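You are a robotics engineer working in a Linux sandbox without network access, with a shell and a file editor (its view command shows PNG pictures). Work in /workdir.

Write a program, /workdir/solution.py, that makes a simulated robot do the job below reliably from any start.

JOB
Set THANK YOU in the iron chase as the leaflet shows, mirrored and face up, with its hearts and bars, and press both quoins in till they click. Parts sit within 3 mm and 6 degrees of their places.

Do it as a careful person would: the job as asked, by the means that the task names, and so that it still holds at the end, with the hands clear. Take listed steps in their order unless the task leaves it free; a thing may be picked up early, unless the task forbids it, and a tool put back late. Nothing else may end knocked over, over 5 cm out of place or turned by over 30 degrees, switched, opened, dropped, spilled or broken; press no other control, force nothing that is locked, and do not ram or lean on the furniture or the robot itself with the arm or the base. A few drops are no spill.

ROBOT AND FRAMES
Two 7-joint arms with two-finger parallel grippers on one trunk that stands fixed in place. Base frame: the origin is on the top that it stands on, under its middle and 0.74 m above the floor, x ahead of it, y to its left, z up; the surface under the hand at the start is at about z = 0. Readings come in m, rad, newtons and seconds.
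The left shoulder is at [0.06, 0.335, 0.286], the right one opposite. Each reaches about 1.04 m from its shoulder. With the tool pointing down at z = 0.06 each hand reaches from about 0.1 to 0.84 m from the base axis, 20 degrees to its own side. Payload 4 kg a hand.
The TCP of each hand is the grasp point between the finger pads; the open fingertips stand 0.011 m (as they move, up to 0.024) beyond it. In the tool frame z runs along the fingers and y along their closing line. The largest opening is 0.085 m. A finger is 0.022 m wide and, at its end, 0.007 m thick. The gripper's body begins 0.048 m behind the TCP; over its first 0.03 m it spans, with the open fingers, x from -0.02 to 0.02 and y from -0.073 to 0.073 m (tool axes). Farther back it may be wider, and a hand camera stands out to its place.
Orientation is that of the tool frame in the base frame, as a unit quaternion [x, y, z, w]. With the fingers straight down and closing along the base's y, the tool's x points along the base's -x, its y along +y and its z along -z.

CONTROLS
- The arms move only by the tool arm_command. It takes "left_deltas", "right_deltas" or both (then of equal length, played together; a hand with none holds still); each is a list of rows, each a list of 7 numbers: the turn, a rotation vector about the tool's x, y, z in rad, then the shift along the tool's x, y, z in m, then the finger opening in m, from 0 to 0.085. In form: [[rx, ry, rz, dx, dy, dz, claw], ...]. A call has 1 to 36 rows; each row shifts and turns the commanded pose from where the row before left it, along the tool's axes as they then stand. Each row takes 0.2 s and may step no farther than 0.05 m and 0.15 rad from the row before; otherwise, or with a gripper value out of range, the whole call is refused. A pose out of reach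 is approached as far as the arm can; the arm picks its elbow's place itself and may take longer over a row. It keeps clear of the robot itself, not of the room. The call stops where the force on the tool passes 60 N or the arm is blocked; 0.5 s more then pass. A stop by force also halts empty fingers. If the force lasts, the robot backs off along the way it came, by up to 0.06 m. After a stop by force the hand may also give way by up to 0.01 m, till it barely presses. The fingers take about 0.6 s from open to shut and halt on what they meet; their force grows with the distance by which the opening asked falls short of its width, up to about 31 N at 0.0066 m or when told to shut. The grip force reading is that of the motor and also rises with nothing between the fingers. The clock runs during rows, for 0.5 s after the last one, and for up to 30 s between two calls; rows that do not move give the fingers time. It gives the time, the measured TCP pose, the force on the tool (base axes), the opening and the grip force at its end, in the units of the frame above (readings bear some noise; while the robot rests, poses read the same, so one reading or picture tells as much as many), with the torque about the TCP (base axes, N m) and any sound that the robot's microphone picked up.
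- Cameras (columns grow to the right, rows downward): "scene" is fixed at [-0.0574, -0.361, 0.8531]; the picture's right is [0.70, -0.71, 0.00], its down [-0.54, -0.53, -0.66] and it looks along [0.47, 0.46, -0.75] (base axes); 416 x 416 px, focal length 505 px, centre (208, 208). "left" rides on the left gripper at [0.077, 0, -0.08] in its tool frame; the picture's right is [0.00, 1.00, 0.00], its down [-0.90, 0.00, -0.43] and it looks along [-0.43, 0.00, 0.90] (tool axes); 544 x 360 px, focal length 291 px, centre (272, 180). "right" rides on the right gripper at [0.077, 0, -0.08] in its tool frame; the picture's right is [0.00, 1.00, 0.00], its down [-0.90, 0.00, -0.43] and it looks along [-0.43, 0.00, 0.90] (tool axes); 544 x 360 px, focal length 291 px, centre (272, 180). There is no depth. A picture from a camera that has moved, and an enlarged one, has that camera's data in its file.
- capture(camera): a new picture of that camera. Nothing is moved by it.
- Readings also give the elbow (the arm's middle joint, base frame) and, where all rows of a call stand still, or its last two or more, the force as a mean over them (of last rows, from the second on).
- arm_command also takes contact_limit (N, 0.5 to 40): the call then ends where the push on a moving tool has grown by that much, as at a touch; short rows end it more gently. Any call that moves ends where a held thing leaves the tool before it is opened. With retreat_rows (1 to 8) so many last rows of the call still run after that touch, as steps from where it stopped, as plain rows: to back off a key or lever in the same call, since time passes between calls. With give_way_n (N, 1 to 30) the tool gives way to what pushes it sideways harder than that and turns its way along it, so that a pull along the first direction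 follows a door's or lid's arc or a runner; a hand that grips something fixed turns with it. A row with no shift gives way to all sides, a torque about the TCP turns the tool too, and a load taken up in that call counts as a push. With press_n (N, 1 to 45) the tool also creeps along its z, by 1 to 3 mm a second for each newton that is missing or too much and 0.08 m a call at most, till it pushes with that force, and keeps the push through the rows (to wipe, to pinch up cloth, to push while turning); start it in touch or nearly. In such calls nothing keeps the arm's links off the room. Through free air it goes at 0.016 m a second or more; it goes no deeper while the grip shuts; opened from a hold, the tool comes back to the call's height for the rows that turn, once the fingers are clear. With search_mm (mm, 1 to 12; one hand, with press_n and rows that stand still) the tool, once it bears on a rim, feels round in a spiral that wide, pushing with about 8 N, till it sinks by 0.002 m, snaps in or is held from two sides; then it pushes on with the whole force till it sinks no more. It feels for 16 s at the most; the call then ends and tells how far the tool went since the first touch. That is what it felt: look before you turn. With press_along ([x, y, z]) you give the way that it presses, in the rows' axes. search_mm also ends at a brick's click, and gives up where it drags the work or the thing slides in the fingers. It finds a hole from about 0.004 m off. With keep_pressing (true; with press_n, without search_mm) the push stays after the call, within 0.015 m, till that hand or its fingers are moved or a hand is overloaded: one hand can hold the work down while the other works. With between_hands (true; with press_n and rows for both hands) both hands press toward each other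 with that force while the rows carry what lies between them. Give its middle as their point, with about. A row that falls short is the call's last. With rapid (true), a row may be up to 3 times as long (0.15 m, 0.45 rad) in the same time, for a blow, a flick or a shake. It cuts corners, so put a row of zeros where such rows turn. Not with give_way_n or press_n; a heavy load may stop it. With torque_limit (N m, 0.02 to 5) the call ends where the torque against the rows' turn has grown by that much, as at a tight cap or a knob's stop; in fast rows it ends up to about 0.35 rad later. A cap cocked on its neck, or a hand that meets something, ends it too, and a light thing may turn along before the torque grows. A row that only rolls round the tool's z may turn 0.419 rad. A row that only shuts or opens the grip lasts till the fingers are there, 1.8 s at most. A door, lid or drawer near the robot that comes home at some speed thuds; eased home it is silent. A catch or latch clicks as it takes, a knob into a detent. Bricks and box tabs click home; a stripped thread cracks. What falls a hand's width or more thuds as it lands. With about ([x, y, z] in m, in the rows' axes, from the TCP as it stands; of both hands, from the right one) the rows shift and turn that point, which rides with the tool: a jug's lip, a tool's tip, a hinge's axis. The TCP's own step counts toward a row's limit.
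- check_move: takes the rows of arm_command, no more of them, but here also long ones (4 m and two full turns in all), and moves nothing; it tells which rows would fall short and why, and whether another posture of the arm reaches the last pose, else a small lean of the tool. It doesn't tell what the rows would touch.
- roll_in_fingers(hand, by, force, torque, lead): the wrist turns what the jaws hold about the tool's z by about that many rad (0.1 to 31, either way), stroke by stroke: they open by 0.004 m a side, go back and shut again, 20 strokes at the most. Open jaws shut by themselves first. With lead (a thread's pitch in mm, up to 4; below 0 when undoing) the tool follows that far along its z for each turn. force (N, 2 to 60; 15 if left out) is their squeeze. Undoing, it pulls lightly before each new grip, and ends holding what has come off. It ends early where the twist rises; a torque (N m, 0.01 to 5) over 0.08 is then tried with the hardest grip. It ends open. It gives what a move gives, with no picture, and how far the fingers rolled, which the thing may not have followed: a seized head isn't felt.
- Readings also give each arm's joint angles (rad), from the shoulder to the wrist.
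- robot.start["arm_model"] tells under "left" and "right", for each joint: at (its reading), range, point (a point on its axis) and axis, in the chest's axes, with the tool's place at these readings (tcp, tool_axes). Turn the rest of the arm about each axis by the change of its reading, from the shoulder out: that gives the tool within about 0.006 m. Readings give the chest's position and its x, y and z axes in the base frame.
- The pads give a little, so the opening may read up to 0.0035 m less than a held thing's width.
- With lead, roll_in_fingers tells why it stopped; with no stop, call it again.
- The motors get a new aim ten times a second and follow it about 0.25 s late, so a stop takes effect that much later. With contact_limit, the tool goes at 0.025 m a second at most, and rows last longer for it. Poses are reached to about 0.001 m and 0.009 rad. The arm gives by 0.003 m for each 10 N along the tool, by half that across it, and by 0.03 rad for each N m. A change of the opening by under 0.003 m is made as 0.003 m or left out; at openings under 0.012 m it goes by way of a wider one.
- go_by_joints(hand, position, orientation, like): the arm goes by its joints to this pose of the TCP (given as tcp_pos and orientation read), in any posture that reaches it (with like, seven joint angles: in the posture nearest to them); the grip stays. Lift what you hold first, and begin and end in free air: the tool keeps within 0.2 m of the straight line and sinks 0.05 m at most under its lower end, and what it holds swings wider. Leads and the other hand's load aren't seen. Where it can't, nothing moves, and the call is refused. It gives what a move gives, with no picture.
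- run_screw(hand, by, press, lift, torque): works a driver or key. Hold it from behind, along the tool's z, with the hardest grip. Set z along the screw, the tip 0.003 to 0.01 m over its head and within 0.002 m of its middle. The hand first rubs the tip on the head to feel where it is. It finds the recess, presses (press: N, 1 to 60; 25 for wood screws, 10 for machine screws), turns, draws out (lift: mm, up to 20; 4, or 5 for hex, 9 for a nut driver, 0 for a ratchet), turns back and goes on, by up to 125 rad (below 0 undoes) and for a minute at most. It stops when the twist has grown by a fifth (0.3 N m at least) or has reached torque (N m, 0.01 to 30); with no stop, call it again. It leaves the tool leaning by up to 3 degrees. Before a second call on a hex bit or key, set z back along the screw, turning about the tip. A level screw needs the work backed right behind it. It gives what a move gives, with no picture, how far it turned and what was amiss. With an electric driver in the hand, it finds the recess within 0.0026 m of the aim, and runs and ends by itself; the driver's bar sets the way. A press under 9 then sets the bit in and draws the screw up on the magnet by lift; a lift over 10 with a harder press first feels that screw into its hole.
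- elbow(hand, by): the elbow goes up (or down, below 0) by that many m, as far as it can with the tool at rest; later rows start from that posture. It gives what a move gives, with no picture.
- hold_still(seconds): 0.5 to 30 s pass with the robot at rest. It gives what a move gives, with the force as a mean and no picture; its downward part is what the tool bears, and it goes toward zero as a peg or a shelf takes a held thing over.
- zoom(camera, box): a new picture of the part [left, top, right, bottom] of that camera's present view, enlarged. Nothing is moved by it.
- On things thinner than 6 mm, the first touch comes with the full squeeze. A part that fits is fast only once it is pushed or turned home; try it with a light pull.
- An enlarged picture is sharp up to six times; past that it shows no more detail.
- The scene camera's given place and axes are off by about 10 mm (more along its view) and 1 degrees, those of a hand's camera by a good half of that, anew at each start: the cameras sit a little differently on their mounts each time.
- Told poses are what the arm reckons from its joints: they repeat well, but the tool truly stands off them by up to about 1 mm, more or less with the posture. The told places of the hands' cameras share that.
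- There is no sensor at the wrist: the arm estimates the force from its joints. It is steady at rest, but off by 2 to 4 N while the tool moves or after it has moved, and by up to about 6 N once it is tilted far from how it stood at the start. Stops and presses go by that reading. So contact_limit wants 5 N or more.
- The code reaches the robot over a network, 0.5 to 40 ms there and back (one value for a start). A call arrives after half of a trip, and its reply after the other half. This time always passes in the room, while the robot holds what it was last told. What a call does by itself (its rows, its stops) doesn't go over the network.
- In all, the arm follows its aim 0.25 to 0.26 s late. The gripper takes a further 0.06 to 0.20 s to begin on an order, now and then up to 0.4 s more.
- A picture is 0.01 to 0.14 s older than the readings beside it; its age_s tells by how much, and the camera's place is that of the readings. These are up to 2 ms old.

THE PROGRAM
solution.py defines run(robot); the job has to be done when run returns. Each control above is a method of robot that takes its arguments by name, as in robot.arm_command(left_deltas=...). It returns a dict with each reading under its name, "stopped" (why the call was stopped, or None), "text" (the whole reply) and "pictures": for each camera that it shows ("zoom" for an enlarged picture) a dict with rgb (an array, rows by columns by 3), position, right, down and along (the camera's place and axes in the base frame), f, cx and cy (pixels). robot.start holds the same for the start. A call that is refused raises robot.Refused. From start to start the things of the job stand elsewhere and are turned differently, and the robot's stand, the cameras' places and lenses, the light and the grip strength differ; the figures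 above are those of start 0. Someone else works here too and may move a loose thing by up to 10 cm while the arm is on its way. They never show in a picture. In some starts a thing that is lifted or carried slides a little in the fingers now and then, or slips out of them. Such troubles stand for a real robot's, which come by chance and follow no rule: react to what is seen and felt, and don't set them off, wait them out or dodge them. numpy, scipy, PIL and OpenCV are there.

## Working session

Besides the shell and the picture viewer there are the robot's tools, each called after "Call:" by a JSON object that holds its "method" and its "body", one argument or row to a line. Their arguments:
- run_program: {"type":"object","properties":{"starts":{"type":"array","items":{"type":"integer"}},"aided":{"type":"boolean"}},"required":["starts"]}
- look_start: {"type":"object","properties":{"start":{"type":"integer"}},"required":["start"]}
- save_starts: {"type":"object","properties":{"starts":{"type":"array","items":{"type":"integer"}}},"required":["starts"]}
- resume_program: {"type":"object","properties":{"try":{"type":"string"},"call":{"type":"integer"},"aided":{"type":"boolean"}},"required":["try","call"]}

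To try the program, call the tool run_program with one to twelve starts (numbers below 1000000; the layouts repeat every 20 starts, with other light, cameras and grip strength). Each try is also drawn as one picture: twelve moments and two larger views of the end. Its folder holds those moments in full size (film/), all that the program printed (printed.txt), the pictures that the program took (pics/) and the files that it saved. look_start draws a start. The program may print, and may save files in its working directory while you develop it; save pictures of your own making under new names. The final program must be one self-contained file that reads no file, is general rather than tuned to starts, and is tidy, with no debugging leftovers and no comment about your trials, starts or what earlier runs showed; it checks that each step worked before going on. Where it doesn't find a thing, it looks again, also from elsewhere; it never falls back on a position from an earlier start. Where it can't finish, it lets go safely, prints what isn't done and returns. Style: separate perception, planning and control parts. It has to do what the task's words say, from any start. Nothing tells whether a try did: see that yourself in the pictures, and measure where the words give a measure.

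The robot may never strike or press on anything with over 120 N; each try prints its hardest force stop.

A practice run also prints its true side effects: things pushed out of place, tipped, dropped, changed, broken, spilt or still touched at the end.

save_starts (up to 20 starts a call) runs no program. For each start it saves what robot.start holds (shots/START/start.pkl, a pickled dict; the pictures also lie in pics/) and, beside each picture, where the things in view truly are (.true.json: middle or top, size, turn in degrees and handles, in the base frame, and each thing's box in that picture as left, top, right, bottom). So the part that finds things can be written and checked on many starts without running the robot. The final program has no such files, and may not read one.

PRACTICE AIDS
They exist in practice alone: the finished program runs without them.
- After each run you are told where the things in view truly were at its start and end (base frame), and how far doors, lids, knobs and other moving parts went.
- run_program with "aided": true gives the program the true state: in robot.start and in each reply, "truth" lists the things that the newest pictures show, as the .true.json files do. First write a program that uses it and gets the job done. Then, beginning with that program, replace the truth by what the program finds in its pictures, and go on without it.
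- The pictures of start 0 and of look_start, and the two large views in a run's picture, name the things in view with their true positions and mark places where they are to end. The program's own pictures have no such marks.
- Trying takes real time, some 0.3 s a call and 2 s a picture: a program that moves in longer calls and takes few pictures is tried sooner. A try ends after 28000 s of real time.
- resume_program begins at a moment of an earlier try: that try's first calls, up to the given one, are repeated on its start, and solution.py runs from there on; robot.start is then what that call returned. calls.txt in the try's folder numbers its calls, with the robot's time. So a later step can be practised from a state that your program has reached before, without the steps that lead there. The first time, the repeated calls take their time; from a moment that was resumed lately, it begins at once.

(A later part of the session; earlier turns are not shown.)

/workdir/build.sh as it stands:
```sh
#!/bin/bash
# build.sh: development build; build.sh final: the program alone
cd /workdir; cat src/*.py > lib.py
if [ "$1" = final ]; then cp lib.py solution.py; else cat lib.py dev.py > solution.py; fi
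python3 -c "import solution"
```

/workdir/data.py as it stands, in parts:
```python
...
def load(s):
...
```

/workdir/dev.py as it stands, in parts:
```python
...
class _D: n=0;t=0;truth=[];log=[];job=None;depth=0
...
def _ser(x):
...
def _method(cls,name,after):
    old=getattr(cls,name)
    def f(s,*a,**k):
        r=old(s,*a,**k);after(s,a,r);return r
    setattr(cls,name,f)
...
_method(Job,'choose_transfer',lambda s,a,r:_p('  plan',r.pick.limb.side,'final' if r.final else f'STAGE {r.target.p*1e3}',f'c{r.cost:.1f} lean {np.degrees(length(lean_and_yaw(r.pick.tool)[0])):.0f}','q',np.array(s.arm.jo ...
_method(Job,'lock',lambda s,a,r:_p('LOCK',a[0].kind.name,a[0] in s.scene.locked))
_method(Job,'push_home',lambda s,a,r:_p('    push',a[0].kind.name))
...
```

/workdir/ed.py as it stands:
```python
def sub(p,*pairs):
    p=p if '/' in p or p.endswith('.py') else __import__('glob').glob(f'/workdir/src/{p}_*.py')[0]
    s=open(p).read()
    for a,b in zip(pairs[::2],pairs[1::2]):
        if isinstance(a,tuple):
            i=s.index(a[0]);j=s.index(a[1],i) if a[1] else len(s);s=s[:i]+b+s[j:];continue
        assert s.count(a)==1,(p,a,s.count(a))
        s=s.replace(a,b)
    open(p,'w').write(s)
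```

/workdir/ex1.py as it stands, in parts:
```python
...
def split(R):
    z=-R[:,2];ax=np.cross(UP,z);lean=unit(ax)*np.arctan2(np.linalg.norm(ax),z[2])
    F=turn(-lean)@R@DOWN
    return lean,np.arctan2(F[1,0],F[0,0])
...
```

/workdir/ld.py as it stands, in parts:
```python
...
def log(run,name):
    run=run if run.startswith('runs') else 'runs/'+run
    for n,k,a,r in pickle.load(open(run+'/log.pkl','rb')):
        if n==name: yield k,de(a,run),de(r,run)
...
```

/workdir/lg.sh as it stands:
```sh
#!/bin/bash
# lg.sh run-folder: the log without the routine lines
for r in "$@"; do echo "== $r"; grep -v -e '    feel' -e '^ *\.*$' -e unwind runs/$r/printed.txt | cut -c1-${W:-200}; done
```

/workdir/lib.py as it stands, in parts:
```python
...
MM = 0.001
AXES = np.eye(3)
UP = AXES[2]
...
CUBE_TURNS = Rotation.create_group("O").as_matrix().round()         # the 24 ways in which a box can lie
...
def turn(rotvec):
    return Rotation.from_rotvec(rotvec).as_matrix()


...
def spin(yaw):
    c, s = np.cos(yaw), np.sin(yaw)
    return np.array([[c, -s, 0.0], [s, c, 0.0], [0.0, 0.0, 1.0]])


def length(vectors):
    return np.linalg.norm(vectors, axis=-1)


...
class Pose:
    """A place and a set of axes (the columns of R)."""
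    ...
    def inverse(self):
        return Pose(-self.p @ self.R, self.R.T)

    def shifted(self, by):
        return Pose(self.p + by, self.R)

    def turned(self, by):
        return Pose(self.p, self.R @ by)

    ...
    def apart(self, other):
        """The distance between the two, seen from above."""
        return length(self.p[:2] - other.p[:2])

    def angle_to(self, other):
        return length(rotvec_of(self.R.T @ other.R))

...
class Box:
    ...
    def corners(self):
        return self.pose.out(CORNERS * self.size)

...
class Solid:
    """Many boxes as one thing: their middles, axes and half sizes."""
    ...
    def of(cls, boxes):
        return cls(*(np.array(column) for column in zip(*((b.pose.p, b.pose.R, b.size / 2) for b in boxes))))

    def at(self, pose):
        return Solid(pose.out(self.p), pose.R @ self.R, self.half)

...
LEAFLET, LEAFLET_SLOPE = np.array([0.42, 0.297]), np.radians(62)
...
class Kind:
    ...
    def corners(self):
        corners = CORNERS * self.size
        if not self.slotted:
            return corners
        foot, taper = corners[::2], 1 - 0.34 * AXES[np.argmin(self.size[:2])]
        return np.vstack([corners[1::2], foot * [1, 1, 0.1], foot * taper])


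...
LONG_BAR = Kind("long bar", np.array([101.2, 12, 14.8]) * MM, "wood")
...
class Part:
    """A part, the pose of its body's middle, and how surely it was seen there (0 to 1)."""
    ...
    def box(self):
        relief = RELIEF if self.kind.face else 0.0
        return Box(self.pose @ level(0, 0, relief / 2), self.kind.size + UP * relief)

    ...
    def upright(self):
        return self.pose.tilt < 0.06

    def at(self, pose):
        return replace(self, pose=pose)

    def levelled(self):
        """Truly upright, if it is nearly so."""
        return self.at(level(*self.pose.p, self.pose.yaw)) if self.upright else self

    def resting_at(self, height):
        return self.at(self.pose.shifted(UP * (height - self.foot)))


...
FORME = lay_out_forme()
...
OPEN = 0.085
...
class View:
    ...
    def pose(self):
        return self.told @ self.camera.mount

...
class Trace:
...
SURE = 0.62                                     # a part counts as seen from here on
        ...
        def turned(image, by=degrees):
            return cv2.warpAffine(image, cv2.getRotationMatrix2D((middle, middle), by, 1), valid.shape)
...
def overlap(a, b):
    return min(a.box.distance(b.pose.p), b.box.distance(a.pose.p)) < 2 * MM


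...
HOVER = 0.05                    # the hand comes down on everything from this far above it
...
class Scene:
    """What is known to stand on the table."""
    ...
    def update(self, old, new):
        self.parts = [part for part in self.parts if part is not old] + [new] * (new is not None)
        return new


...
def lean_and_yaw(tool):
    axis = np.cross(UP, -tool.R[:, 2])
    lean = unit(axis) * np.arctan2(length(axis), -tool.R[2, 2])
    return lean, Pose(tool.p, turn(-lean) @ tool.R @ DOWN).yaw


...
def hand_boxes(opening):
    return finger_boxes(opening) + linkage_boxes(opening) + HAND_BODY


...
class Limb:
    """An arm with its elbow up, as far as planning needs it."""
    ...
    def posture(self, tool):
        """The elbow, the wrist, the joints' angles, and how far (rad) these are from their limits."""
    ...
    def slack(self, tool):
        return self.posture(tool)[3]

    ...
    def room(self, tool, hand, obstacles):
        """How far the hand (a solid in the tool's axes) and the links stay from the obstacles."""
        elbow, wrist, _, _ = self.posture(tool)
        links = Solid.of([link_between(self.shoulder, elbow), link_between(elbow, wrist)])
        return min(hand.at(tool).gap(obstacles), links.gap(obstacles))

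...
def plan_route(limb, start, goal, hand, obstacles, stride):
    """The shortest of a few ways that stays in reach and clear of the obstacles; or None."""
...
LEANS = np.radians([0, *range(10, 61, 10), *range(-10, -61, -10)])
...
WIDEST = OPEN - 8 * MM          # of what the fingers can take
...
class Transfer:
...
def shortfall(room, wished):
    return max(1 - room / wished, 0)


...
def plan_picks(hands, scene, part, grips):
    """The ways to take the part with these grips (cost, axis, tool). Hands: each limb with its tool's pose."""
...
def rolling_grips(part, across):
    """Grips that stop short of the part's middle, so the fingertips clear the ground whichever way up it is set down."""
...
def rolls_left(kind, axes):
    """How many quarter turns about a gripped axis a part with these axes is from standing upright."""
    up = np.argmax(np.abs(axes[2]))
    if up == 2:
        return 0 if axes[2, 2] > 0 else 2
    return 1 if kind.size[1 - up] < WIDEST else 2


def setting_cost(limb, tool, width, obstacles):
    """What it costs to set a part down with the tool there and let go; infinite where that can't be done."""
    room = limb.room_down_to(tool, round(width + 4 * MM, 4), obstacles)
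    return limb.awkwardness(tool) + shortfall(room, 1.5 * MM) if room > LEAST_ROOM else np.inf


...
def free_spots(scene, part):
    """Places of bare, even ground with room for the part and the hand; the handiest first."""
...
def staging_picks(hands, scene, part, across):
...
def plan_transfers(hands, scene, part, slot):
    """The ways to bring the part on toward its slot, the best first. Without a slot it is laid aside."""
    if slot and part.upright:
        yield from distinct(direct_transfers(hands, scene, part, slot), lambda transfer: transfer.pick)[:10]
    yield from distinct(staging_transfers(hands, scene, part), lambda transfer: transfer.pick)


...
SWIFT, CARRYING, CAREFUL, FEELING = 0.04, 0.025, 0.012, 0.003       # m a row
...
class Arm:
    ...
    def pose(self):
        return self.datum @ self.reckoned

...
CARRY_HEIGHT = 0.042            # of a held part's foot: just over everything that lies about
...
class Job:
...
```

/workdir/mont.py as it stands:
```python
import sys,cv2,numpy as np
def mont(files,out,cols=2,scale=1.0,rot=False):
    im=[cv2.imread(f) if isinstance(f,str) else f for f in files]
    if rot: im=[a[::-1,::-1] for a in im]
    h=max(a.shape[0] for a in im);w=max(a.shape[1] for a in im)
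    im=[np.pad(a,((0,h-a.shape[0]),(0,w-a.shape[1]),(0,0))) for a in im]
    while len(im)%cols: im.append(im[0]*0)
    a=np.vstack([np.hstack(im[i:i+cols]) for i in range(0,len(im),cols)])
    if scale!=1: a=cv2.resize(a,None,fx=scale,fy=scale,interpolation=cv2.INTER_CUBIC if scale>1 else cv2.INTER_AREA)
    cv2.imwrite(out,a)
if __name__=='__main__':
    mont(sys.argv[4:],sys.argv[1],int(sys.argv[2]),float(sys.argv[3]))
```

```bash
cd /workdir; cat > /tmp/p.py <<'EOF'
from ed import sub
sub('e',
('def staging_transfers(', 'def plan_transfers('),
'''def turnings(part):
    """Each axis on which the part can be gripped, with each way up, no farther from upright, that this can give it."""
    kind, rolls = part.kind, rolls_left(part.kind, part.pose.R)
    for across in np.flatnonzero((kind.size < WIDEST) & (np.abs(part.pose.R[2]) < 0.6)):
        yield across, [way for way in CUBE_TURNS if way[0, across] == 1 and rolls_left(kind, way) <= rolls]


def lean_when(way, part, tool):
    """How far the tool leans when the part that it holds is that way up."""
    return np.arccos(np.clip(-way[2] @ part.pose.R.T @ tool.R[:, 2], -1, 1))


def next_roll_cost(hands, scene, part):
    """What it costs to take a part that lies so for a turn nearer upright; infinite where that can't be done."""
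    rolls = rolls_left(part.kind, part.pose.R)
    grips = [grip for across, ways in turnings(part) for way in ways if rolls_left(part.kind, way) < rolls
             for grip in list(rolling_grips(part, across))[::2]
             if max(lean_when(up, part, grip[2]) for up in (way, part.pose.R)) < 0.9]
    return min((pick.cost for pick in plan_picks(hands, scene, part, grips)), default=np.inf) if rolls else 0.0


def staging_transfers(hands, scene, part):
    """The ways to bring the part to a free spot, where it can be taken anew; if it fell over, a turn nearer upright."""
    kind, rolls = part.kind, rolls_left(part.kind, part.pose.R)
    spots, obstacles = list(islice(free_spots(scene, part), 7)), scene.obstacles(part)
    for across, ways in turnings(part):
        picks = staging_picks(hands, scene, part, across)
        for way in ways:
            idle = 0 < rolls == rolls_left(kind, way)
            costs = {pick: pick.cost + 4 + 10 * idle + 2 * (rolls > 0) * lean ** 4
                     for pick in picks if (lean := lean_when(way, part, pick.tool)) < LEANS.max() + 0.1}
            for (rank, spot), eighth in product(enumerate(spots), range(8 if costs else 0)):
                goal = Part(kind, Pose(spot.p, spin(scene.chase.yaw + eighth * np.pi / 4) @ way)).resting_at(0.0)
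                extra = (next_roll_cost(hands, scene, goal) + 0.1 * (rank + goal.pose.angle_to(scene.chase))
                         + 5 * (idle and spot.apart(part.pose) < 0.03))
                for pick in sorted(costs, key=costs.get)[:8 if extra < np.inf else 0]:
                    tool = goal.pose @ part.pose.inverse() @ pick.tool
                    cost = costs[pick] + extra + setting_cost(pick.limb, tool, pick.width, obstacles)
                    if cost < np.inf:
                        yield Transfer(pick, goal.pose, cost + 3 * shortfall(pick.limb.slack(tool), 0.3))


''')
sub('d', '''def see_held(part, view):''', '''def as_felt(part, width):
    """The part as its width between the fingers shows it: a long bar looks much the same when it lies on its side."""
    rolled = [part.at(part.pose.turned(turn(AXES[0] * quarter * np.pi / 2))).resting_at(part.foot) for quarter in (1, -1)]
    if part.kind is LONG_BAR and abs(np.ptp(part.box.corners[:, 2]) - width) < MM:
        return min(rolled, key=lambda other: other.pose.tilt).levelled()
    return part


def see_held(part, view):''')
sub('g', '''        if not -3.5 * MM < arm.width - pick.width < 1.5 * MM:
''', '''        if not -2.3 * MM < arm.width - pick.width < 1.5 * MM:
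            self.scene.update(part, as_felt(part, arm.width))
''')
EOF
python3 /tmp/p.py; ./build.sh; cat s22.py | head -60; W=170 ./lg.sh 025_start10 | tail -40
```

```text
from ld import *
for run in sorted(glob.glob('runs/02[0-4]_*')):
    if not os.path.exists(run+'/log.pkl'): continue
    for k,a,r in log(run,'examine'):
        if r.kind.material in('steel',) and r.sure>0.55:
            v=a[1];t=truth_of(r,v);ok=t and NAMES[t['name']] is r.kind and length(np.array(t['centre'])-r.pose.p)<0.006
            pose,tr=fit_edges([v],prisms_of(r.kind),r.pose,(0.8,))
            top=top_colours(v,r).mean();ring=top_colours(v,r,(-1.3,1.3)).mean()
            if not ok or r.sure<0.85: print(run[5:],k,r.kind.name,ok,'%.2f'%r.sure,np.array([support(tr,pose,s) for s in range(4)]),[int(tr[0].seen[tr[0].prism.sides==s].sum()) for s in range(4)],'%.0f %.0f'%(top,ring))
[850 1128s]     took Y 0.1
[853 1131s]   held 0.50 moved [ 0.  -0.6 -0. ] 0.0 err [-0.3  2.8  0.1] -40.9 tilt 90
[859 1138s]   plan right STAGE [510.  150.   10.8] c14.7 lean 10 q [ 0.7  0.9 -0.   1.1 -0.1  1.   0.9]
[864 1143s]   locate Y 1.11 [510. 150.  11.] err [-0.8  2.2  0.4] -90.0 tilt 90
[865 1143s]   plan right STAGE [510.  150.   10.8] c14.7 lean 10 q [ 0.7  0.9 -0.   1.1 -0.1  1.   0.9]
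[869 1151s]     took Y -0.2
[872 1153s]   held 0.50 moved [ 0. -0.  0.] 0.0 err [-0.2  2.3  0.3] -97.8 tilt 90
[878 1161s]   plan right STAGE [510.  150.   10.8] c14.7 lean 10 q [ 0.7  0.9 -0.   1.1 -0.1  1.   0.9]
[883 1167s]   locate Y 1.08 [510. 151.  11.] err [-0.1  2.6 -0.4] -90.0 tilt 90
[884 1167s]   plan right STAGE [510.  150.   10.8] c14.7 lean 10 q [ 0.7  0.9 -0.1  1.1 -0.1  1.   0.9]
[888 1175s]     took Y -0.2
[891 1177s]   held 0.50 moved [-0.   0.2 -0. ] 0.0 err [-0.5  2.6 -0. ] -89.7 tilt 90
[898 1186s]   plan right STAGE [510.  150.   10.8] c14.7 lean 10 q [ 0.7  0.9 -0.   1.1 -0.1  1.   0.9]
[903 1191s]   locate Y 1.11 [511. 152.  11.] err [-0.9  2.9 -0.1] -90.0 tilt 90
[904 1191s]   plan right STAGE [510.  150.   10.8] c14.7 lean 10 q [ 0.7  0.9 -0.1  1.1 -0.1  1.   0.9]
[908 1199s]     took Y -0.2
[911 1201s]   held 0.50 moved [0.  0.2 0. ] 0.0 err [ 0.7  2.8 -0.2] -42.5 tilt 90
[918 1210s]   plan right STAGE [510.  150.   10.8] c14.7 lean 10 q [ 0.7  0.9 -0.1  1.1 -0.1  1.   0.9]
[923 1215s]   locate Y 1.12 [510. 150.  11.] err [-1.2  2.2  0. ] -90.0 tilt 90
[924 1215s]   plan right STAGE [510.  150.   10.8] c14.7 lean 10 q [ 0.7  0.9 -0.   1.1 -0.1  1.   0.9]
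[928 1223s]     took Y 0.1
[931 1226s]   held 0.50 moved [ 0.  -0.3  0. ] 0.0 err [ 0.5  2.  -0.5] 157.2 tilt 89
[937 1233s]   plan right STAGE [510.  150.   10.8] c14.7 lean 10 q [ 0.7  0.9 -0.1  1.1 -0.1  1.   0.9]
[942 1239s]   locate Y 1.12 [510. 151.  11.] err [-0.6  2.6 -0.1] -90.0 tilt 90
[943 1239s]   plan right STAGE [510.  150.   10.8] c14.7 lean 10 q [ 0.7  0.9 -0.1  1.1 -0.1  1.   0.9]
[947 1246s]     took Y -0.2
[950 1249s]   held 0.50 moved [-0.   0.2 -0. ] 0.0 err [ 0.3  2.2 -0.9] 2.8 tilt 90
[956 1256s]   plan right STAGE [510.  150.   10.8] c14.7 lean 10 q [ 0.7  0.9 -0.1  1.1 -0.1  1.   0.9]
[961 1262s]   locate Y 1.09 [510. 150.  12.] err [-0.8  3.1  0.7] -91.0 tilt 90
[962 1262s]   plan right STAGE [510.  150.   10.8] c14.7 lean 10 q [ 0.7  0.9 -0.1  1.1 -0.1  1.   0.8]
[966 1270s]     took Y -0.2
[969 1272s]   held 0.50 moved [-0.  -0.1 -0. ] 0.0 err [-0.1  2.9  1.1] -1.1 tilt 90
[975 1280s]   plan right STAGE [510.  150.   10.8] c14.7 lean 10 q [ 0.7  0.9 -0.1  1.1 -0.1  1.   0.9]
[980 1285s]   locate Y 1.08 [510. 151.  12.] err [-0.5  3.   0.9] -90.0 tilt 90
[981 1285s]   plan right STAGE [510.  150.   10.8] c14.7 lean 10 q [ 0.7  0.9 -0.1  1.1 -0.1  1.   0.8]
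[985 1293s]     took Y -0.2
[988 1295s]   held 0.50 moved [-0.  -0.1 -0. ] 0.0 err [-0.6  2.5  1.4] 69.5 tilt 90
[996 1305s]   chase 9 O least 0.76 worst 0.7 err [ 0.7  2.9 -0.3] -0.3 tilt 0
Not done: the Y is not in the chase; the heart is not in the chase; the long bar is not in the chase; the side bar is not in the chase; the brass quoin is not in the chas
[997 1308s] END cpu 139
```

```bash
cd /workdir; ./build.sh; cat lib.py dev.py ex8.py > solution.py; cat > ov.sh <<'EOF'
#!/bin/bash
# ov.sh run-folder...: short overview
for r in "$@"; do echo "== $r"; grep -e '^[^[ ]' -e STOP -e LOCK -e ' END' -e searched -e DROP -e STAGE -e SHORT -e '^  File' runs/$r/printed.txt | sed -e 's/ q \[.*//' | cut -c1-${W:-150} | awk '{k=$0; sub(/^\[[^]]*\]/,"",k); if(k!=p) print; p=k}'; done
EOF
chmod +x ov.sh
```

```text
(no output)
```

Call:
{"method": "run_program", "body": {
  "starts": [10,11],
  "aided": true
}}

```text
start 10: the program ran to its end; ended at 179 s after 149 calls; force stops 0; side effects: none; picture: runs/026_start10/film.png
truly, at the start (base frame, m): letter k block middle [0.54, 0.232, 0.012], turned -33.0 degrees; letter n block middle [0.2, 0.179, 0.012], turned -12.0 degrees; letter a block middle [0.262, 0.084, 0.017], turned 8.0 degrees; letter h block middle [0.282, 0.166, 0.017], turned -147.0 degrees; letter t block middle [0.238, -0.059, 0.012], turned 146.0 degrees; heart block middle [0.202, -0.105, 0.012], turned -76.0 degrees; letter u block middle [0.134, -0.157, 0.012], turned 87.0 degrees; letter y block middle [0.456, -0.012, 0.012], turned 135.0 degrees; heart block middle [0.395, 0.342, 0.012], turned 154.0 degrees; long bar middle [0.527, -0.433, 0.008], turned -109.0 degrees; long bar middle [0.382, -0.391, 0.013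], turned 148.0 degrees; side bar middle [0.437, -0.25, 0.008], turned 171.0 degrees; short steel quoin middle [0.072, -0.215, 0.01], turned 156.0 degrees; long brass quoin middle [0.261, -0.307, 0.015], turned -25.0 degrees; type forme leaflet middle [0.592, -0.151, 0.133], turned -89.0 degrees; cross screw middle [0.398, 0.441, 0.014], turned -90.0 degrees
truly, at the end (base frame, m): letter k block middle [0.473, 0.021, 0.01], turned 46.0 degrees; letter n block middle [0.2, 0.179, 0.012], turned -12.0 degrees; letter a block middle [0.262, 0.084, 0.017], turned 8.0 degrees; letter h block middle [0.282, 0.166, 0.017], turned -147.0 degrees; letter t block middle [0.238, -0.059, 0.012], turned 146.0 degrees; heart block middle [0.202, -0.105, 0.012], turned -76.0 degrees; letter u block middle [0.134, -0.157, 0.012], turned 87.0 degrees; letter y block middle [0.463, -0.017, 0.012], turned 111.0 degrees; long bar middle [0.527, -0.433, 0.008], turned -109.0 degrees; long bar middle [0.382, -0.391, 0.013], turned 148.0 degrees; side bar middle [0.437, -0.25, 0.008], turned 171.0 degrees; short steel quoin middle [0.072, -0.215, 0.01], turned 156.0 degrees; long brass quoin middle [0.261, -0.307, 0.015], turned -25.0 degrees; axle nut middle [0.338, 0.441, 0.012], turned -90.0 degrees; handle block middle [0.398, 0.573, 0.036], turned -90.0 degrees; bar tray middle [0.338, -0.4, 0.005], turned -90.0 degrees
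                                                                                                                                                                                                                                                                                                                                                                                                                                                                                                                                                                                                                                                                                                                                                                                                                                                                                                                                                                                                                                                                                                                                                                                                                                                                                                                                                                                                                                                                                                                                                                                                                                                                                                                                                                                                                                                                                                                                                                                                                                                                                                                                                                                                                                                                                                                                                                                                                                                                                                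                                                                                                  .

start 11: the program ran to its end; ended at 575 s after 427 calls; force stops 0; side effects: none; picture: runs/026_start11/film.png
truly, at the start (base frame, m): letter k block middle [0.447, 0.093, 0.017], turned 29.0 degrees; letter n block middle [0.204, 0.079, 0.012], turned -109.0 degrees; letter a block middle [0.131, -0.018, 0.012], turned -5.0 degrees; letter h block middle [0.203, 0.33, 0.012], turned -108.0 degrees; letter t block middle [0.504, 0.32, 0.012], turned -27.0 degrees; heart block middle [0.088, 0.073, 0.012], turned 23.0 degrees; letter u block middle [0.233, -0.075, 0.012], turned 43.0 degrees; letter o block middle [0.335, 0.099, 0.017], turned -171.0 degrees; letter y block middle [0.313, 0.037, 0.017], turned -120.0 degrees; heart block middle [0.269, 0.144, 0.017], turned -20.0 degrees; long bar middle [0.159, -0.237, 0.008], turned 149.0 degrees; long bar middle [0.247, -0.341, 0.013], turned -83.0 degrees; side bar middle [0.514, -0.412, 0.008], turned -69.0 degrees; short steel quoin middle [0.136, -0.456, 0.01], turned -17.0 degrees; long brass quoin middle [0.221, -0.16, 0.01], turned 155.0 degrees; type forme leaflet middle [0.599, -0.111, 0.133], turned -89.0 degrees
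truly, at the end (base frame, m): letter k block middle [0.384, -0.071, 0.02], turned -90.0 degrees; letter n block middle [0.385, -0.091, 0.02], turned -90.0 degrees; letter a block middle [0.385, -0.112, 0.02], turned -90.0 degrees; letter h block middle [0.384, -0.134, 0.02], turned -91.0 degrees; letter t block middle [0.384, -0.153, 0.02], turned -91.0 degrees; heart block middle [0.088, 0.073, 0.012], turned 23.0 degrees; letter u block middle [0.226, -0.07, 0.012], turned 41.0 degrees; letter o block middle [0.335, 0.098, 0.017], turned -171.0 degrees; letter y block middle [0.313, 0.037, 0.017], turned -120.0 degrees; heart block middle [0.267, 0.142, 0.017], turned -19.0 degrees; long bar middle [0.355, -0.129, 0.014], turned 93.0 degrees; long bar middle [0.247, -0.341, 0.013], turned -83.0 degrees; side bar middle [0.514, -0.412, 0.008], turned -69.0 degrees; short steel quoin middle [0.136, -0.456, 0.01], turned -17.0 degrees; long brass quoin middle [0.221, -0.16, 0.01], turned 155.0 degrees; axle nut middle [0.338, 0.441, 0.012], turned -90.0 degrees
                                                                                                                                                                                                                                                                                                                                                                                                                                                                                                                                                                                                                                                                                                                                                                                                                                                                                                                                                                                                                                                                                                                                                                                                                                                                                                                                                                      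                                                                                                                                                                                                                                                                                                                                                                                                                                                                                                                                                                                                                                                                                                                                                                                                                                                                                                                                                                                                                                                                                                                                                                                                                            .
```

```bash
cd /workdir; ./ov.sh 026_start10 026_start11; W=170 ./lg.sh 026_start10 | tail -30
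```

```text
== 026_start10
[130 139s] DROP K [422.  16.  28.] 0.71
fill K: dropped
[148 165s] searched K K 0.94 [472.  23.  11.]
fill K: no way to take it
Not done: the K is not in the chase; the N is not in the chase; the A is not in the chase; the H is not in the chase; the T is not in the chase; the l
[149 179s] END cpu 42
== 026_start11
[195 224s] DROP A [261. -71.  34.] 0.54
fill A: dropped
[212 249s] searched A A 1.02 [251. -61.  13.]
[213 249s]   plan left STAGE [ 120.  -120.    10.6] c10.9 lean 30
[219 258s]   plan left STAGE [ 120.  -120.    10.6] c10.8 lean 30
[280 346s] DROP H [317.  16.  30.] 0.67
fill H: dropped
[299 370s] searched H H 1.06 [369. -15.  16.]
[300 370s]   plan right STAGE [150.  150.   10.6] c10.6 lean 45
[306 388s]   plan right STAGE [150.  150.   10.6] c10.5 lean 45
[367 475s] DROP T [ 373. -157.   19.] 1
fill T: dropped
[374 488s] searched T T 0.97 [ 372. -158.   19.]
[404 534s] DROP long bar [ 361. -127.   15.] 1
fill long bar: dropped
[423 560s] searched long bar long bar 1.04 [ 354. -129.   14.]
fill long bar: no way to take it
Not done: the long bar is not in the chase; the heart is not in the chase; the U is not in the chase; the O is not in the chase; the Y is not in the c
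[427 575s] END cpu 87
== 026_start10
[31 44s] calibrate 7 (array([ 348.1, -127.9,    8. ]), np.float64(-89.95)) [-3.  -0.8 -3.2]
[53 65s] calibrate 7 (array([ 348., -129.,    8.]), np.float64(-90.19)) [ 1.4 -0.4 12.9]
[115 118s] stock 18 A 0.80; E 0.89; H 0.82; K 0.81; N 0.81; O 0.90; R 0.90; S 0.83; T 0.87; U 0.89; Y 0.81; brass quoin 0.97; heart 0.88; heart 0.88; long bar 0.94; long 
[116 118s]   plan left final c0.1 lean 0 q [-0.8  0.2  0.9  2.1 -0.3  1.3  2.9]
[121 126s]   locate K 0.85 [540. 234.  11.] err [-0.4  2.3 -0.3] -0.1 tilt 0
[122 126s]   plan left final c0.1 lean 0 q [ 0.5  0.7  0.5  1.7 -0.5  0.9  0.8]
[126 133s]     took K -0.2
[130 139s] DROP K [422.  16.  28.] 0.71
fill K: dropped
[135 143s]   guess_fallen [('K 1.00 [470.  22.  13.]', 90, 'err [-3.9  1.8  2.7] -161.0 tilt 90'), ('K 1.00 [470.  23.  10.]', 90, 'err [-4.   2.6 -0.2] -46.0 tilt 90'), 
[148 165s]   see_fallen [('K 0.94 [472.  23.  11.]', 89, 'err [-0.3  1.9  0.7] 80.4 tilt 90')]
[148 165s] searched K K 0.94 [472.  23.  11.]
fill K: no way to take it
fill K: no way to take it
fill K: no way to take it
fill K: no way to take it
fill K: no way to take it
fill K: no way to take it
fill K: no way to take it
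fill K: no way to take it
fill K: no way to take it
fill K: no way to take it
fill K: no way to take it
fill K: no way to take it
fill K: no way to take it
fill K: no way to take it
fill K: no way to take it
Not done: the K is not in the chase; the N is not in the chase; the A is not in the chase; the H is not in the chase; the T is not in the chase; the long bar is not in th
[149 179s] END cpu 42
```

```bash
cd /workdir; cat data.py | head -40; ls runs | tail -30; cat > sc.py <<'EOF'
from ld import *
import json
SH=[np.array([0.06,0.335,0.286]),np.array([0.06,-0.335,0.286])]
LIMBS=[Limb('left',SH[0]),Limb('right',SH[1])]
HANDS={l:(l.rest_pose,0.0) for l in LIMBS}
def scene_of(run):
    sc=Scene(SH)
    k,a,r=next(log(run,'calibrate'));sc.chase=r
    n=int(run.split('start')[1])%20
    for f in glob.glob(f'shots/{n}/pics/*.true.json'):
        d=json.load(open(f));d=d if isinstance(d,list) else d.get('things',d)
        for t in d:
            if 'leaflet' in t['name']: sc.leaflet=Pose(np.array(t['centre']),spin(np.radians(t['yaw']))@turn([LEAFLET_SLOPE,0,0]))
    last=0
    for k,a,r in log(run,'guess_parts'):
        if len(sc.views)<12: sc.views.append(a[0]);last=k
    for k,a,part in log(run,'examine'):
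        if k>last+8: break
        rivals=[o for o in sc.parts if overlap(part,o)]
        if part.sure>max([SURE]+[o.sure for o in rivals]): sc.parts=[o for o in sc.parts if o not in rivals]+[part]
    return sc
EOF
cat > s23.py <<'EOF'
from sc import *
import time
run='026_start10';sc=scene_of(run)
print(len(sc.parts),sc.leaflet.p)
k,a,part=list(log(run,'see_fallen'))[-1]
sc.parts=[p for p in sc.parts if p.kind is not part.kind]+[part]
print(part.pose.R.round(2),[(p.kind.name,(p.pose.p*1e3).round()) for p in sc.parts if p.pose.apart(part.pose)<0.08])
print([(s.p*1e3).round() for s in islice(free_spots(sc,part),7)])
for across,ways in turnings(part):
    print(across,[(p.limb.side,round(np.degrees(length(lean_and_yaw(p.tool)[0]))),round(p.cost,1)) for p in staging_picks(HANDS,sc,part,across)])
t=time.time();T=list(plan_transfers(HANDS,sc,part,None));print(len(T),time.time()-t)
EOF
python3 s23.py
```

```text
from lib import *
import pickle,glob,os
from mont import mont
np.set_printoptions(precision=2,suppress=True,linewidth=200)
c_,s_=np.cos(LENS_TILT),np.sin(LENS_TILT)
MOUNT=LENS
def mkview(p,cam,opening=0.085):
    v=View(p,cam,None,opening);v.tool=v.told@MOUNT.inverse();return v
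NAMES={'heart block':BLOCKS['heart'],'long bar':LONG_BAR,'side bar':SIDE_BAR,'long brass quoin':BRASS_QUOIN,'short steel quoin':STEEL_QUOIN}
NAMES.update({f'letter {k.lower()} block':v for k,v in BLOCKS.items()})
def true_part(t):
    k=NAMES[t['name']];return Part(k,level(*t['centre'][:2],t['foot_top_z'][0]+k.size[2]/2,np.radians(t['yaw']+(90 if k is SIDE_BAR else 0))))
def load(s):
    D=pickle.load(open(sorted(glob.glob(f'/workdir/runs/008_start{s}/data.pkl'))[-1],'rb'))
    C={h:Camera() for h in('left','right')};ch={}
    cf=f'/workdir/v/calb{s}.pkl'
    S=[mkview(p,C[h]) for h,p,q in D['survey']];T=[mkview(p,C[h]) for h,p in D['tiles']];K=[mkview(p,C[h]) for h,p in D['cal']]
    for h in C: C[h].white=neutral_colour([v for v in S if v.camera is C[h]])
    if os.path.exists(cf):
        m,ch=pickle.load(open(cf,'rb'))
        for h in C: C[h].mount=m[h]
    else:
        for h in C:
            F=[(v,find_chase(v)) for v in S if v.camera is C[h]];F=[f for f in F if f[1]]
            ch[h]=calibrate(C[h],[v for v in K if v.camera is C[h]]+[f[0] for f in F],F[0][1])
        pickle.dump(({h:C[h].mount for h in C},ch),open(cf,'wb'))
    st=pickle.load(open(f'/workdir/shots/{s}/start.pkl','rb'))
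    Z=[mkview(st['pictures'][h],C[h]) for h in C]
    return dict(S=S,T=T,K=K,C=C,Z=Z,chase=ch,truth=list(D['truth'].values()),D=D)
def draw(v,pts,im=None,col=(0,0,255),z=1):
    im=cv2.resize(v.raw[...,::-1],None,fx=z,fy=z) if im is None else im
    for p in v.project(pts)*z:
        if np.abs(p).max()<5000: cv2.circle(im,tuple(int(a) for a in p),1,col,-1)
    return im
018_start0
018_start3
018_start6
019_start0
019_start3
020_start0
020_start3
021_start1
021_start2
021_start3
021_start4
021_start5
021_start6
021_start7
021_start8
022_start6
023_start0
023_start5
023_start6
023_start8
024_start1
024_start2
024_start4
024_start6
024_start7
024_start9
025_start10
025_start11
026_start10
026_start11
18 [ 0.59 -0.15  0.13]
[[-0.01 -0.34  0.94]
 [ 0.01 -0.94 -0.34]
 [ 1.    0.01  0.01]] [('Y', array([455., -11.,  13.])), ('K', array([472.,  23.,  11.]))]
[array([ 210., -180.,    0.]), array([390.,  90.,   0.]), array([330.,  90.,   0.]), array([150., -30.,   0.]), array([540., 150.,   0.]), array([150.,  30.,   0.]), array([ 150., -240.,    0.])]
1 []
2 [('left', 10, np.float64(0.4)), ('left', 20, np.float64(0.4)), ('left', 1, np.float64(0.4)), ('right', 10, np.float64(0.5)), ('left', 30, np.float64(0.5)), ('right', 1, np.float64(0.5)), ('left', 40, np.float64(0.5)), ('left', 10, np.float64(0.5)), ('right', 10, np.float64(0.5)), ('right', 20, np.float64(0.6)), ('left', 10, np.float64(0.8)), ('left', 1, np.float64(0.8)), ('left', 10, np.float64(0.9)), ('left', 20, np.float64(0.9)), ('left', 30, np.float64(0.9)), ('right', 10, np.float64(0.9)), ('left', 40, np.float64(0.9)), ('right', 20, np.float64(1.0)), ('right', 1, np.float64(1.1)), ('left', 50, np.float64(1.3)), ('right', 20, np.float64(1.4)), ('left', 20, np.float64(1.4)), ('left', 20, np.float64(1.6))]
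11 2.9382431507110596
```

```bash
cd /workdir; cat >> s23.py <<'EOF'
for plan in T:
    limb,tool=plan.pick.limb,plan.pick.tool
    held = part.at(tool.inverse() @ part.pose)
    lifted, over = (part.at(pose).resting_at(CARRY_HEIGHT).pose @ held.pose.inverse() for pose in (part.pose, plan.target))
    ap=plan_route(limb,limb.rest_pose,tool.shifted(UP*HOVER),Solid.of(hand_boxes(OPEN)),sc.obstacles(),SWIFT)
    loaded = Solid.of([*hand_boxes(round(plan.pick.width, 3)), held.box])
    carry=plan_route(limb,lifted,over,loaded,sc.obstacles(part),SWIFT)
    print(limb.side,round(plan.cost,1),plan.target.p,bool(ap),bool(carry))
for k,a,r in log(run,'examine'):
    if k>125: print(k,r.kind.name,r.sure,r.pose.p*1e3,err(r,a[1]))
EOF
python3 s23.py | tail -22
```

```text
18 [ 0.59 -0.15  0.13]
[[-0.01 -0.34  0.94]
 [ 0.01 -0.94 -0.34]
 [ 1.    0.01  0.01]] [('Y', array([455., -11.,  13.])), ('K', array([472.,  23.,  11.]))]
[array([ 210., -180.,    0.]), array([390.,  90.,   0.]), array([330.,  90.,   0.]), array([150., -30.,   0.]), array([540., 150.,   0.]), array([150.,  30.,   0.]), array([ 150., -240.,    0.])]
1 []
2 [('left', 10, np.float64(0.4)), ('left', 20, np.float64(0.4)), ('left', 1, np.float64(0.4)), ('right', 10, np.float64(0.5)), ('left', 30, np.float64(0.5)), ('right', 1, np.float64(0.5)), ('left', 40, np.float64(0.5)), ('left', 10, np.float64(0.5)), ('right', 10, np.float64(0.5)), ('right', 20, np.float64(0.6)), ('left', 10, np.float64(0.8)), ('left', 1, np.float64(0.8)), ('left', 10, np.float64(0.9)), ('left', 20, np.float64(0.9)), ('left', 30, np.float64(0.9)), ('right', 10, np.float64(0.9)), ('left', 40, np.float64(0.9)), ('right', 20, np.float64(1.0)), ('right', 1, np.float64(1.1)), ('left', 50, np.float64(1.3)), ('right', 20, np.float64(1.4)), ('left', 20,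 np.float64(1.4)), ('left', 20, np.float64(1.6))]
11 2.487591505050659
left 15.4 [0.39 0.09 0.01] True True
left 15.4 [0.39 0.09 0.01] True True
right 15.5 [0.39 0.09 0.01] True True
left 15.5 [0.39 0.09 0.01] True True
right 15.5 [0.39 0.09 0.01] True True
right 15.5 [0.39 0.09 0.01] True True
left 15.5 [0.39 0.09 0.01] True True
left 15.7 [0.39 0.09 0.01] True True
left 16.8 [0.39 0.09 0.01] True True
left 17.1 [0.39 0.09 0.01] True True
left 18.2 [ 0.21 -0.18  0.01] True True
135 T 0.25794539498097374 [473.27  27.36  13.05] [  0.27   6.36   4.2  -65.39]
```

```bash
cd /workdir; cat > s23.py <<'EOF'
from sc import *
run='026_start10';sc=scene_of(run)
k,a,part=list(log(run,'see_fallen'))[-1]
sc.parts=[p for p in sc.parts if p.kind is not part.kind]+[part]
now=a[2][-1].tool;L=LIMBS[0]
print(now.p,np.degrees(lean_and_yaw(now)[0]),np.degrees(lean_and_yaw(now)[1]),L.posture(now)[2:],L.room(now,Solid.of(hand_boxes(OPEN)),sc.obstacles()))
H={L:(now,0),LIMBS[1]:(LIMBS[1].rest_pose,.6)}
for k,a,r in log(run,'guess_parts'):
    if k>125: sc.views.append(a[0])
print([(s.p*1e3).round() for s in islice(free_spots(sc,part),7)])
for plan in plan_transfers(H,sc,part,None):
    limb,tool=plan.pick.limb,plan.pick.tool
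    held = part.at(tool.inverse() @ part.pose)
    lifted, over = (part.at(pose).resting_at(CARRY_HEIGHT).pose @ held.pose.inverse() for pose in (part.pose, plan.target))
    ap=plan_route(limb,H[limb][0],tool.shifted(UP*HOVER),Solid.of(hand_boxes(OPEN)),sc.obstacles(),SWIFT)
    loaded = Solid.of([*hand_boxes(round(plan.pick.width, 3)), held.box])
    carry=plan_route(limb,lifted,over,loaded,sc.obstacles(part),SWIFT)
    print(limb.side,round(plan.cost,1),plan.target.p,bool(ap),bool(carry))
EOF
python3 s23.py | tail -22; grep -n -e stock runs/026_start10/printed.txt; tail -8 runs/026_start10/calls.txt | cut -c1-200
```

```text
[0.44 0.02 0.11] [  0.41 -14.59   0.  ] 1.3861206054224893 ([np.float64(0.8042139336807099), np.float64(0.5653390490915544), 0.0, np.float64(1.8349098298214228), 0.0, np.float64(0.5946830416079414), np.float64(2.0454368826473113)], np.float64(0.4483785818472628)) 0.02
[array([ 210., -180.,    0.]), array([390.,  90.,   0.]), array([330.,  90.,   0.]), array([150., -30.,   0.]), array([540., 150.,   0.]), array([150.,  30.,   0.]), array([ 150., -240.,    0.])]
left 15.5 [0.39 0.09 0.01] True True
left 15.5 [0.39 0.09 0.01] True True
left 15.5 [0.39 0.09 0.01] True True
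left 15.7 [0.39 0.09 0.01] True True
left 15.7 [0.33 0.09 0.01] True True
left 15.9 [0.39 0.09 0.01] True True
left 15.9 [0.39 0.09 0.01] True True
left 16.2 [0.33 0.09 0.01] True True
left 16.9 [0.33 0.09 0.01] True True
left 17.2 [0.33 0.09 0.01] True True
left 18.8 [ 0.21 -0.18  0.01] True True
5:[115 118s] stock 18 A 0.80; E 0.89; H 0.82; K 0.81; N 0.81; O 0.90; R 0.90; S 0.83; T 0.87; U 0.89; Y 0.81; brass quoin 0.97; heart 0.88; heart 0.88; long bar 0.94; long bar 0.93; side bar 0.97; steel quoin 0.95
142 152.0 s check_move
143 156.0 s arm_command
144 156.0 s zoom
145 156.1 s check_move
146 163.8 s arm_command
147 165.2 s arm_command
148 165.2 s zoom
149 178.9 s arm_command
```

```bash
cd /workdir; python3 - <<'EOF'
from ed import sub
sub('dev.py','''_method(Job,'lock',''','''_choose=Job.choose_transfer
def _choose2(s,part,slot):
    try: return _choose(s,part,slot)
    except Trouble:
        c=s.scene
        _D.log.append(('noway',_D.n,_ser([part,FORME.index(slot) if slot else None,c.chase,c.leaflet,c.parts,[(FORME.index(k),v) for k,v in c.filled.items()],c.bumps,c.views,[a.pose for a in s.arms],s.arms.index(s.arm),s.arm.width]),None));raise
Job.choose_transfer=_choose2
_method(Job,'lock',''')
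EOF
./build.sh; cat lib.py dev.py ex8.py > solution.py
```

```text
(no output)
```

Call:
{"method": "run_program", "body": {
  "starts": [10],
  "aided": true
}}

```text
start 10: the program ran to its end; ended at 1117 s after 783 calls; force stops 0; side effects: none; picture: runs/027_start10/film.png
truly, at the start (base frame, m): letter k block middle [0.54, 0.232, 0.012], turned -33.0 degrees; letter n block middle [0.2, 0.179, 0.012], turned -12.0 degrees; letter a block middle [0.262, 0.084, 0.017], turned 8.0 degrees; letter h block middle [0.282, 0.166, 0.017], turned -147.0 degrees; letter t block middle [0.238, -0.059, 0.012], turned 146.0 degrees; heart block middle [0.202, -0.105, 0.012], turned -76.0 degrees; letter u block middle [0.134, -0.157, 0.012], turned 87.0 degrees; letter y block middle [0.456, -0.012, 0.012], turned 135.0 degrees; heart block middle [0.395, 0.342, 0.012], turned 154.0 degrees; long bar middle [0.527, -0.433, 0.008], turned -109.0 degrees; long bar middle [0.382, -0.391, 0.013], turned 148.0 degrees; side bar middle [0.437, -0.25, 0.008], turned 171.0 degrees; short steel quoin middle [0.072, -0.215, 0.01], turned 156.0 degrees; long brass quoin middle [0.261, -0.307, 0.015], turned -25.0 degrees; type forme leaflet middle [0.592, -0.151, 0.133], turned -89.0 degrees; cross screw middle [0.398, 0.441, 0.014], turned -90.0 degrees
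truly, at the end (base frame, m): letter k block middle [0.385, -0.071, 0.02], turned -90.0 degrees; letter n block middle [0.385, -0.091, 0.02], turned -90.0 degrees; letter a block middle [0.385, -0.112, 0.02], turned -90.0 degrees; letter h block middle [0.385, -0.134, 0.02], turned -90.0 degrees; letter t block middle [0.385, -0.153, 0.02], turned -90.0 degrees; heart block middle [0.348, -0.07, 0.02], turned -90.0 degrees; letter u block middle [0.348, -0.089, 0.02], turned -90.0 degrees; letter o block middle [0.348, -0.111, 0.02], turned -90.0 degrees; letter y block middle [0.348, -0.133, 0.02], turned -90.0 degrees; heart block middle [0.348, -0.153, 0.02], turned -90.0 degrees; long bar middle [0.329, -0.111, 0.016], turned -90.0 degrees; long bar middle [0.366, -0.111, 0.016], turned -90.0 degrees; side bar middle [0.36, -0.168, 0.016], turned -180.0 degrees; short steel quoin middle [0.072, -0.215, 0.01], turned 156.0 degrees; long brass quoin middle [0.245, -0.201, 0.01], turned -92.0 degrees; axle nut middle [0.338, 0.441, 0.012], turned -90.0 degrees
                                                                                                                                                                                                                                                                                                                                                                                                                                                                                                                                                                                                                                                                                                                                                                                                                                                                                                                                                                                                                                                                                                                                                                                                                                                                                                                                                                     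                                                                                                                                                                                                                                                                                                                                                                                                                                                                                                                                                                                                                                                                                                                                                                                                                                                                                                                                                                                                                                                                                                                                                                                                                             .
```

```bash
cd /workdir; ./ov.sh 027_start10; W=170 ./lg.sh 027_start10 | tail -32
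```

```text
== 027_start10
[239 290s] DROP H [307.  87.  43.] 0.27
fill H: dropped
[257 314s] searched H H 1.07 [350.  60.  15.]
[259 327s]   plan left STAGE [ 210.  -180.    10.6] c7.6 lean 40
[265 333s]   plan left STAGE [ 210.  -180.    10.6] c6.8 lean 50
[362 476s] DROP long bar [ 363. -137.   17.] 0.96
fill long bar: dropped
[368 484s] searched long bar long bar 0.95 [ 352. -139.   15.]
[447 597s] STOP stopped in row 7 (left hand): the held thing left the tool; the commanded pose is now the 
fill U: stopped in row 7 (left hand): the held thing left the tool; the commanded pose is now the measured one
[454 609s] searched U U 0.93 [ 175. -142.   13.]
[575 793s] DROP heart [363.  73.  34.] 0.54
fill heart: dropped
[580 800s] searched heart heart 0.90 [368.  60.  13.]
[629 869s] DROP long bar [ 324. -125.   15.] 1
fill long bar: dropped
[635 873s] searched long bar long bar 0.96 [ 322. -126.   15.]
[664 915s] DROP side bar [ 352. -173.   15.] 1
fill side bar: dropped
[692 950s] searched side bar side bar 0.98 [ 351. -172.   15.]
[723 999s] DROP brass quoin [ 288. -199.   34.] 0.54
fill brass quoin: dropped
[741 1022s] searched brass quoin brass quoin 0.71 [ 245. -199.    8.]
[744 1036s]   plan right STAGE [180.  -60.   11.4] c16.6 lean 30
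[752 1050s]   plan right STAGE [180.  -60.   11.4] c16.5 lean 30
[759 1063s]   plan right STAGE [180.  -60.   11.4] c16.6 lean 30
fill brass quoin: the grip missed
[774 1093s]   plan left STAGE [510.  330.   11.4] c16.8 lean 30
fill brass quoin: no way to take it
Not done: the brass quoin is not in the chase; the steel quoin is not in the chase.
[783 1118s] END cpu 162
[723 999s] DROP brass quoin [ 288. -199.   34.] 0.54
fill brass quoin: dropped
[729 1012s]   guess_fallen [('brass quoin 1.00 [ 244. -198.   11.]', 90, 'err [0.2 3.3 1.4] 1.0 tilt 180'), ('brass quoin 1.00 [ 246. -198.   10.]', 0, 'err [1.8 3.  0. ]
[741 1022s]   see_fallen [('brass quoin 0.71 [ 245. -199.    8.]', 91, 'err [ 1.3  2.4 -2.4] 0.1 tilt 180')]
[741 1022s] searched brass quoin brass quoin 0.71 [ 245. -199.    8.]
[744 1036s]   plan right STAGE [180.  -60.   11.4] c16.6 lean 30 q [-0.6  0.2 -0.4  1.6  0.1  1.4  1.8]
[749 1041s]   locate brass quoin 0.68 [ 245. -199.    8.] err [ 1.   2.1 -1.7] -0.1 tilt 180
[752 1050s]   plan right STAGE [180.  -60.   11.4] c16.5 lean 30 q [-0.3  0.2 -0.1  1.6  0.   1.4  1.8]
[756 1054s]   locate brass quoin 0.69 [ 245. -199.    8.] err [ 1.3  2.4 -2. ] -0.1 tilt 180
[759 1063s]   plan right STAGE [180.  -60.   11.4] c16.6 lean 30 q [-0.2  0.2  0.1  1.6 -0.   1.4  1.9]
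[763 1067s]   locate brass quoin 0.70 [ 245. -199.    8.] err [ 1.1  2.  -2.2] -0.1 tilt 180
[766 1076s]   plan right STAGE [180.  -60.   11.4] c16.6 lean 30 q [-0.2  0.2  0.1  1.6 -0.   1.4  1.9]
fill brass quoin: the grip missed
[774 1093s]   plan left STAGE [510.  330.   11.4] c16.8 lean 30 q [-0.3  0.2  0.   1.6 -0.   1.4  1.8]
[779 1100s]   locate brass quoin 0.74 [ 248. -205.  -32.] NOTHING THERE
fill brass quoin: no way to take it
fill brass quoin: no way to take it
fill brass quoin: no way to take it
fill brass quoin: no way to take it
fill brass quoin: no way to take it
fill brass quoin: no way to take it
fill brass quoin: no way to take it
fill brass quoin: no way to take it
fill brass quoin: no way to take it
fill brass quoin: no way to take it
fill brass quoin: no way to take it
fill brass quoin: no way to take it
fill brass quoin: no way to take it
fill brass quoin: no way to take it
[782 1114s]   chase 13 side bar least 0.75 worst 0.6 err [ 0.9  2.4 -0.6] -0.1 tilt 0
Not done: the brass quoin is not in the chase; the steel quoin is not in the chase.
[783 1118s] END cpu 162
```

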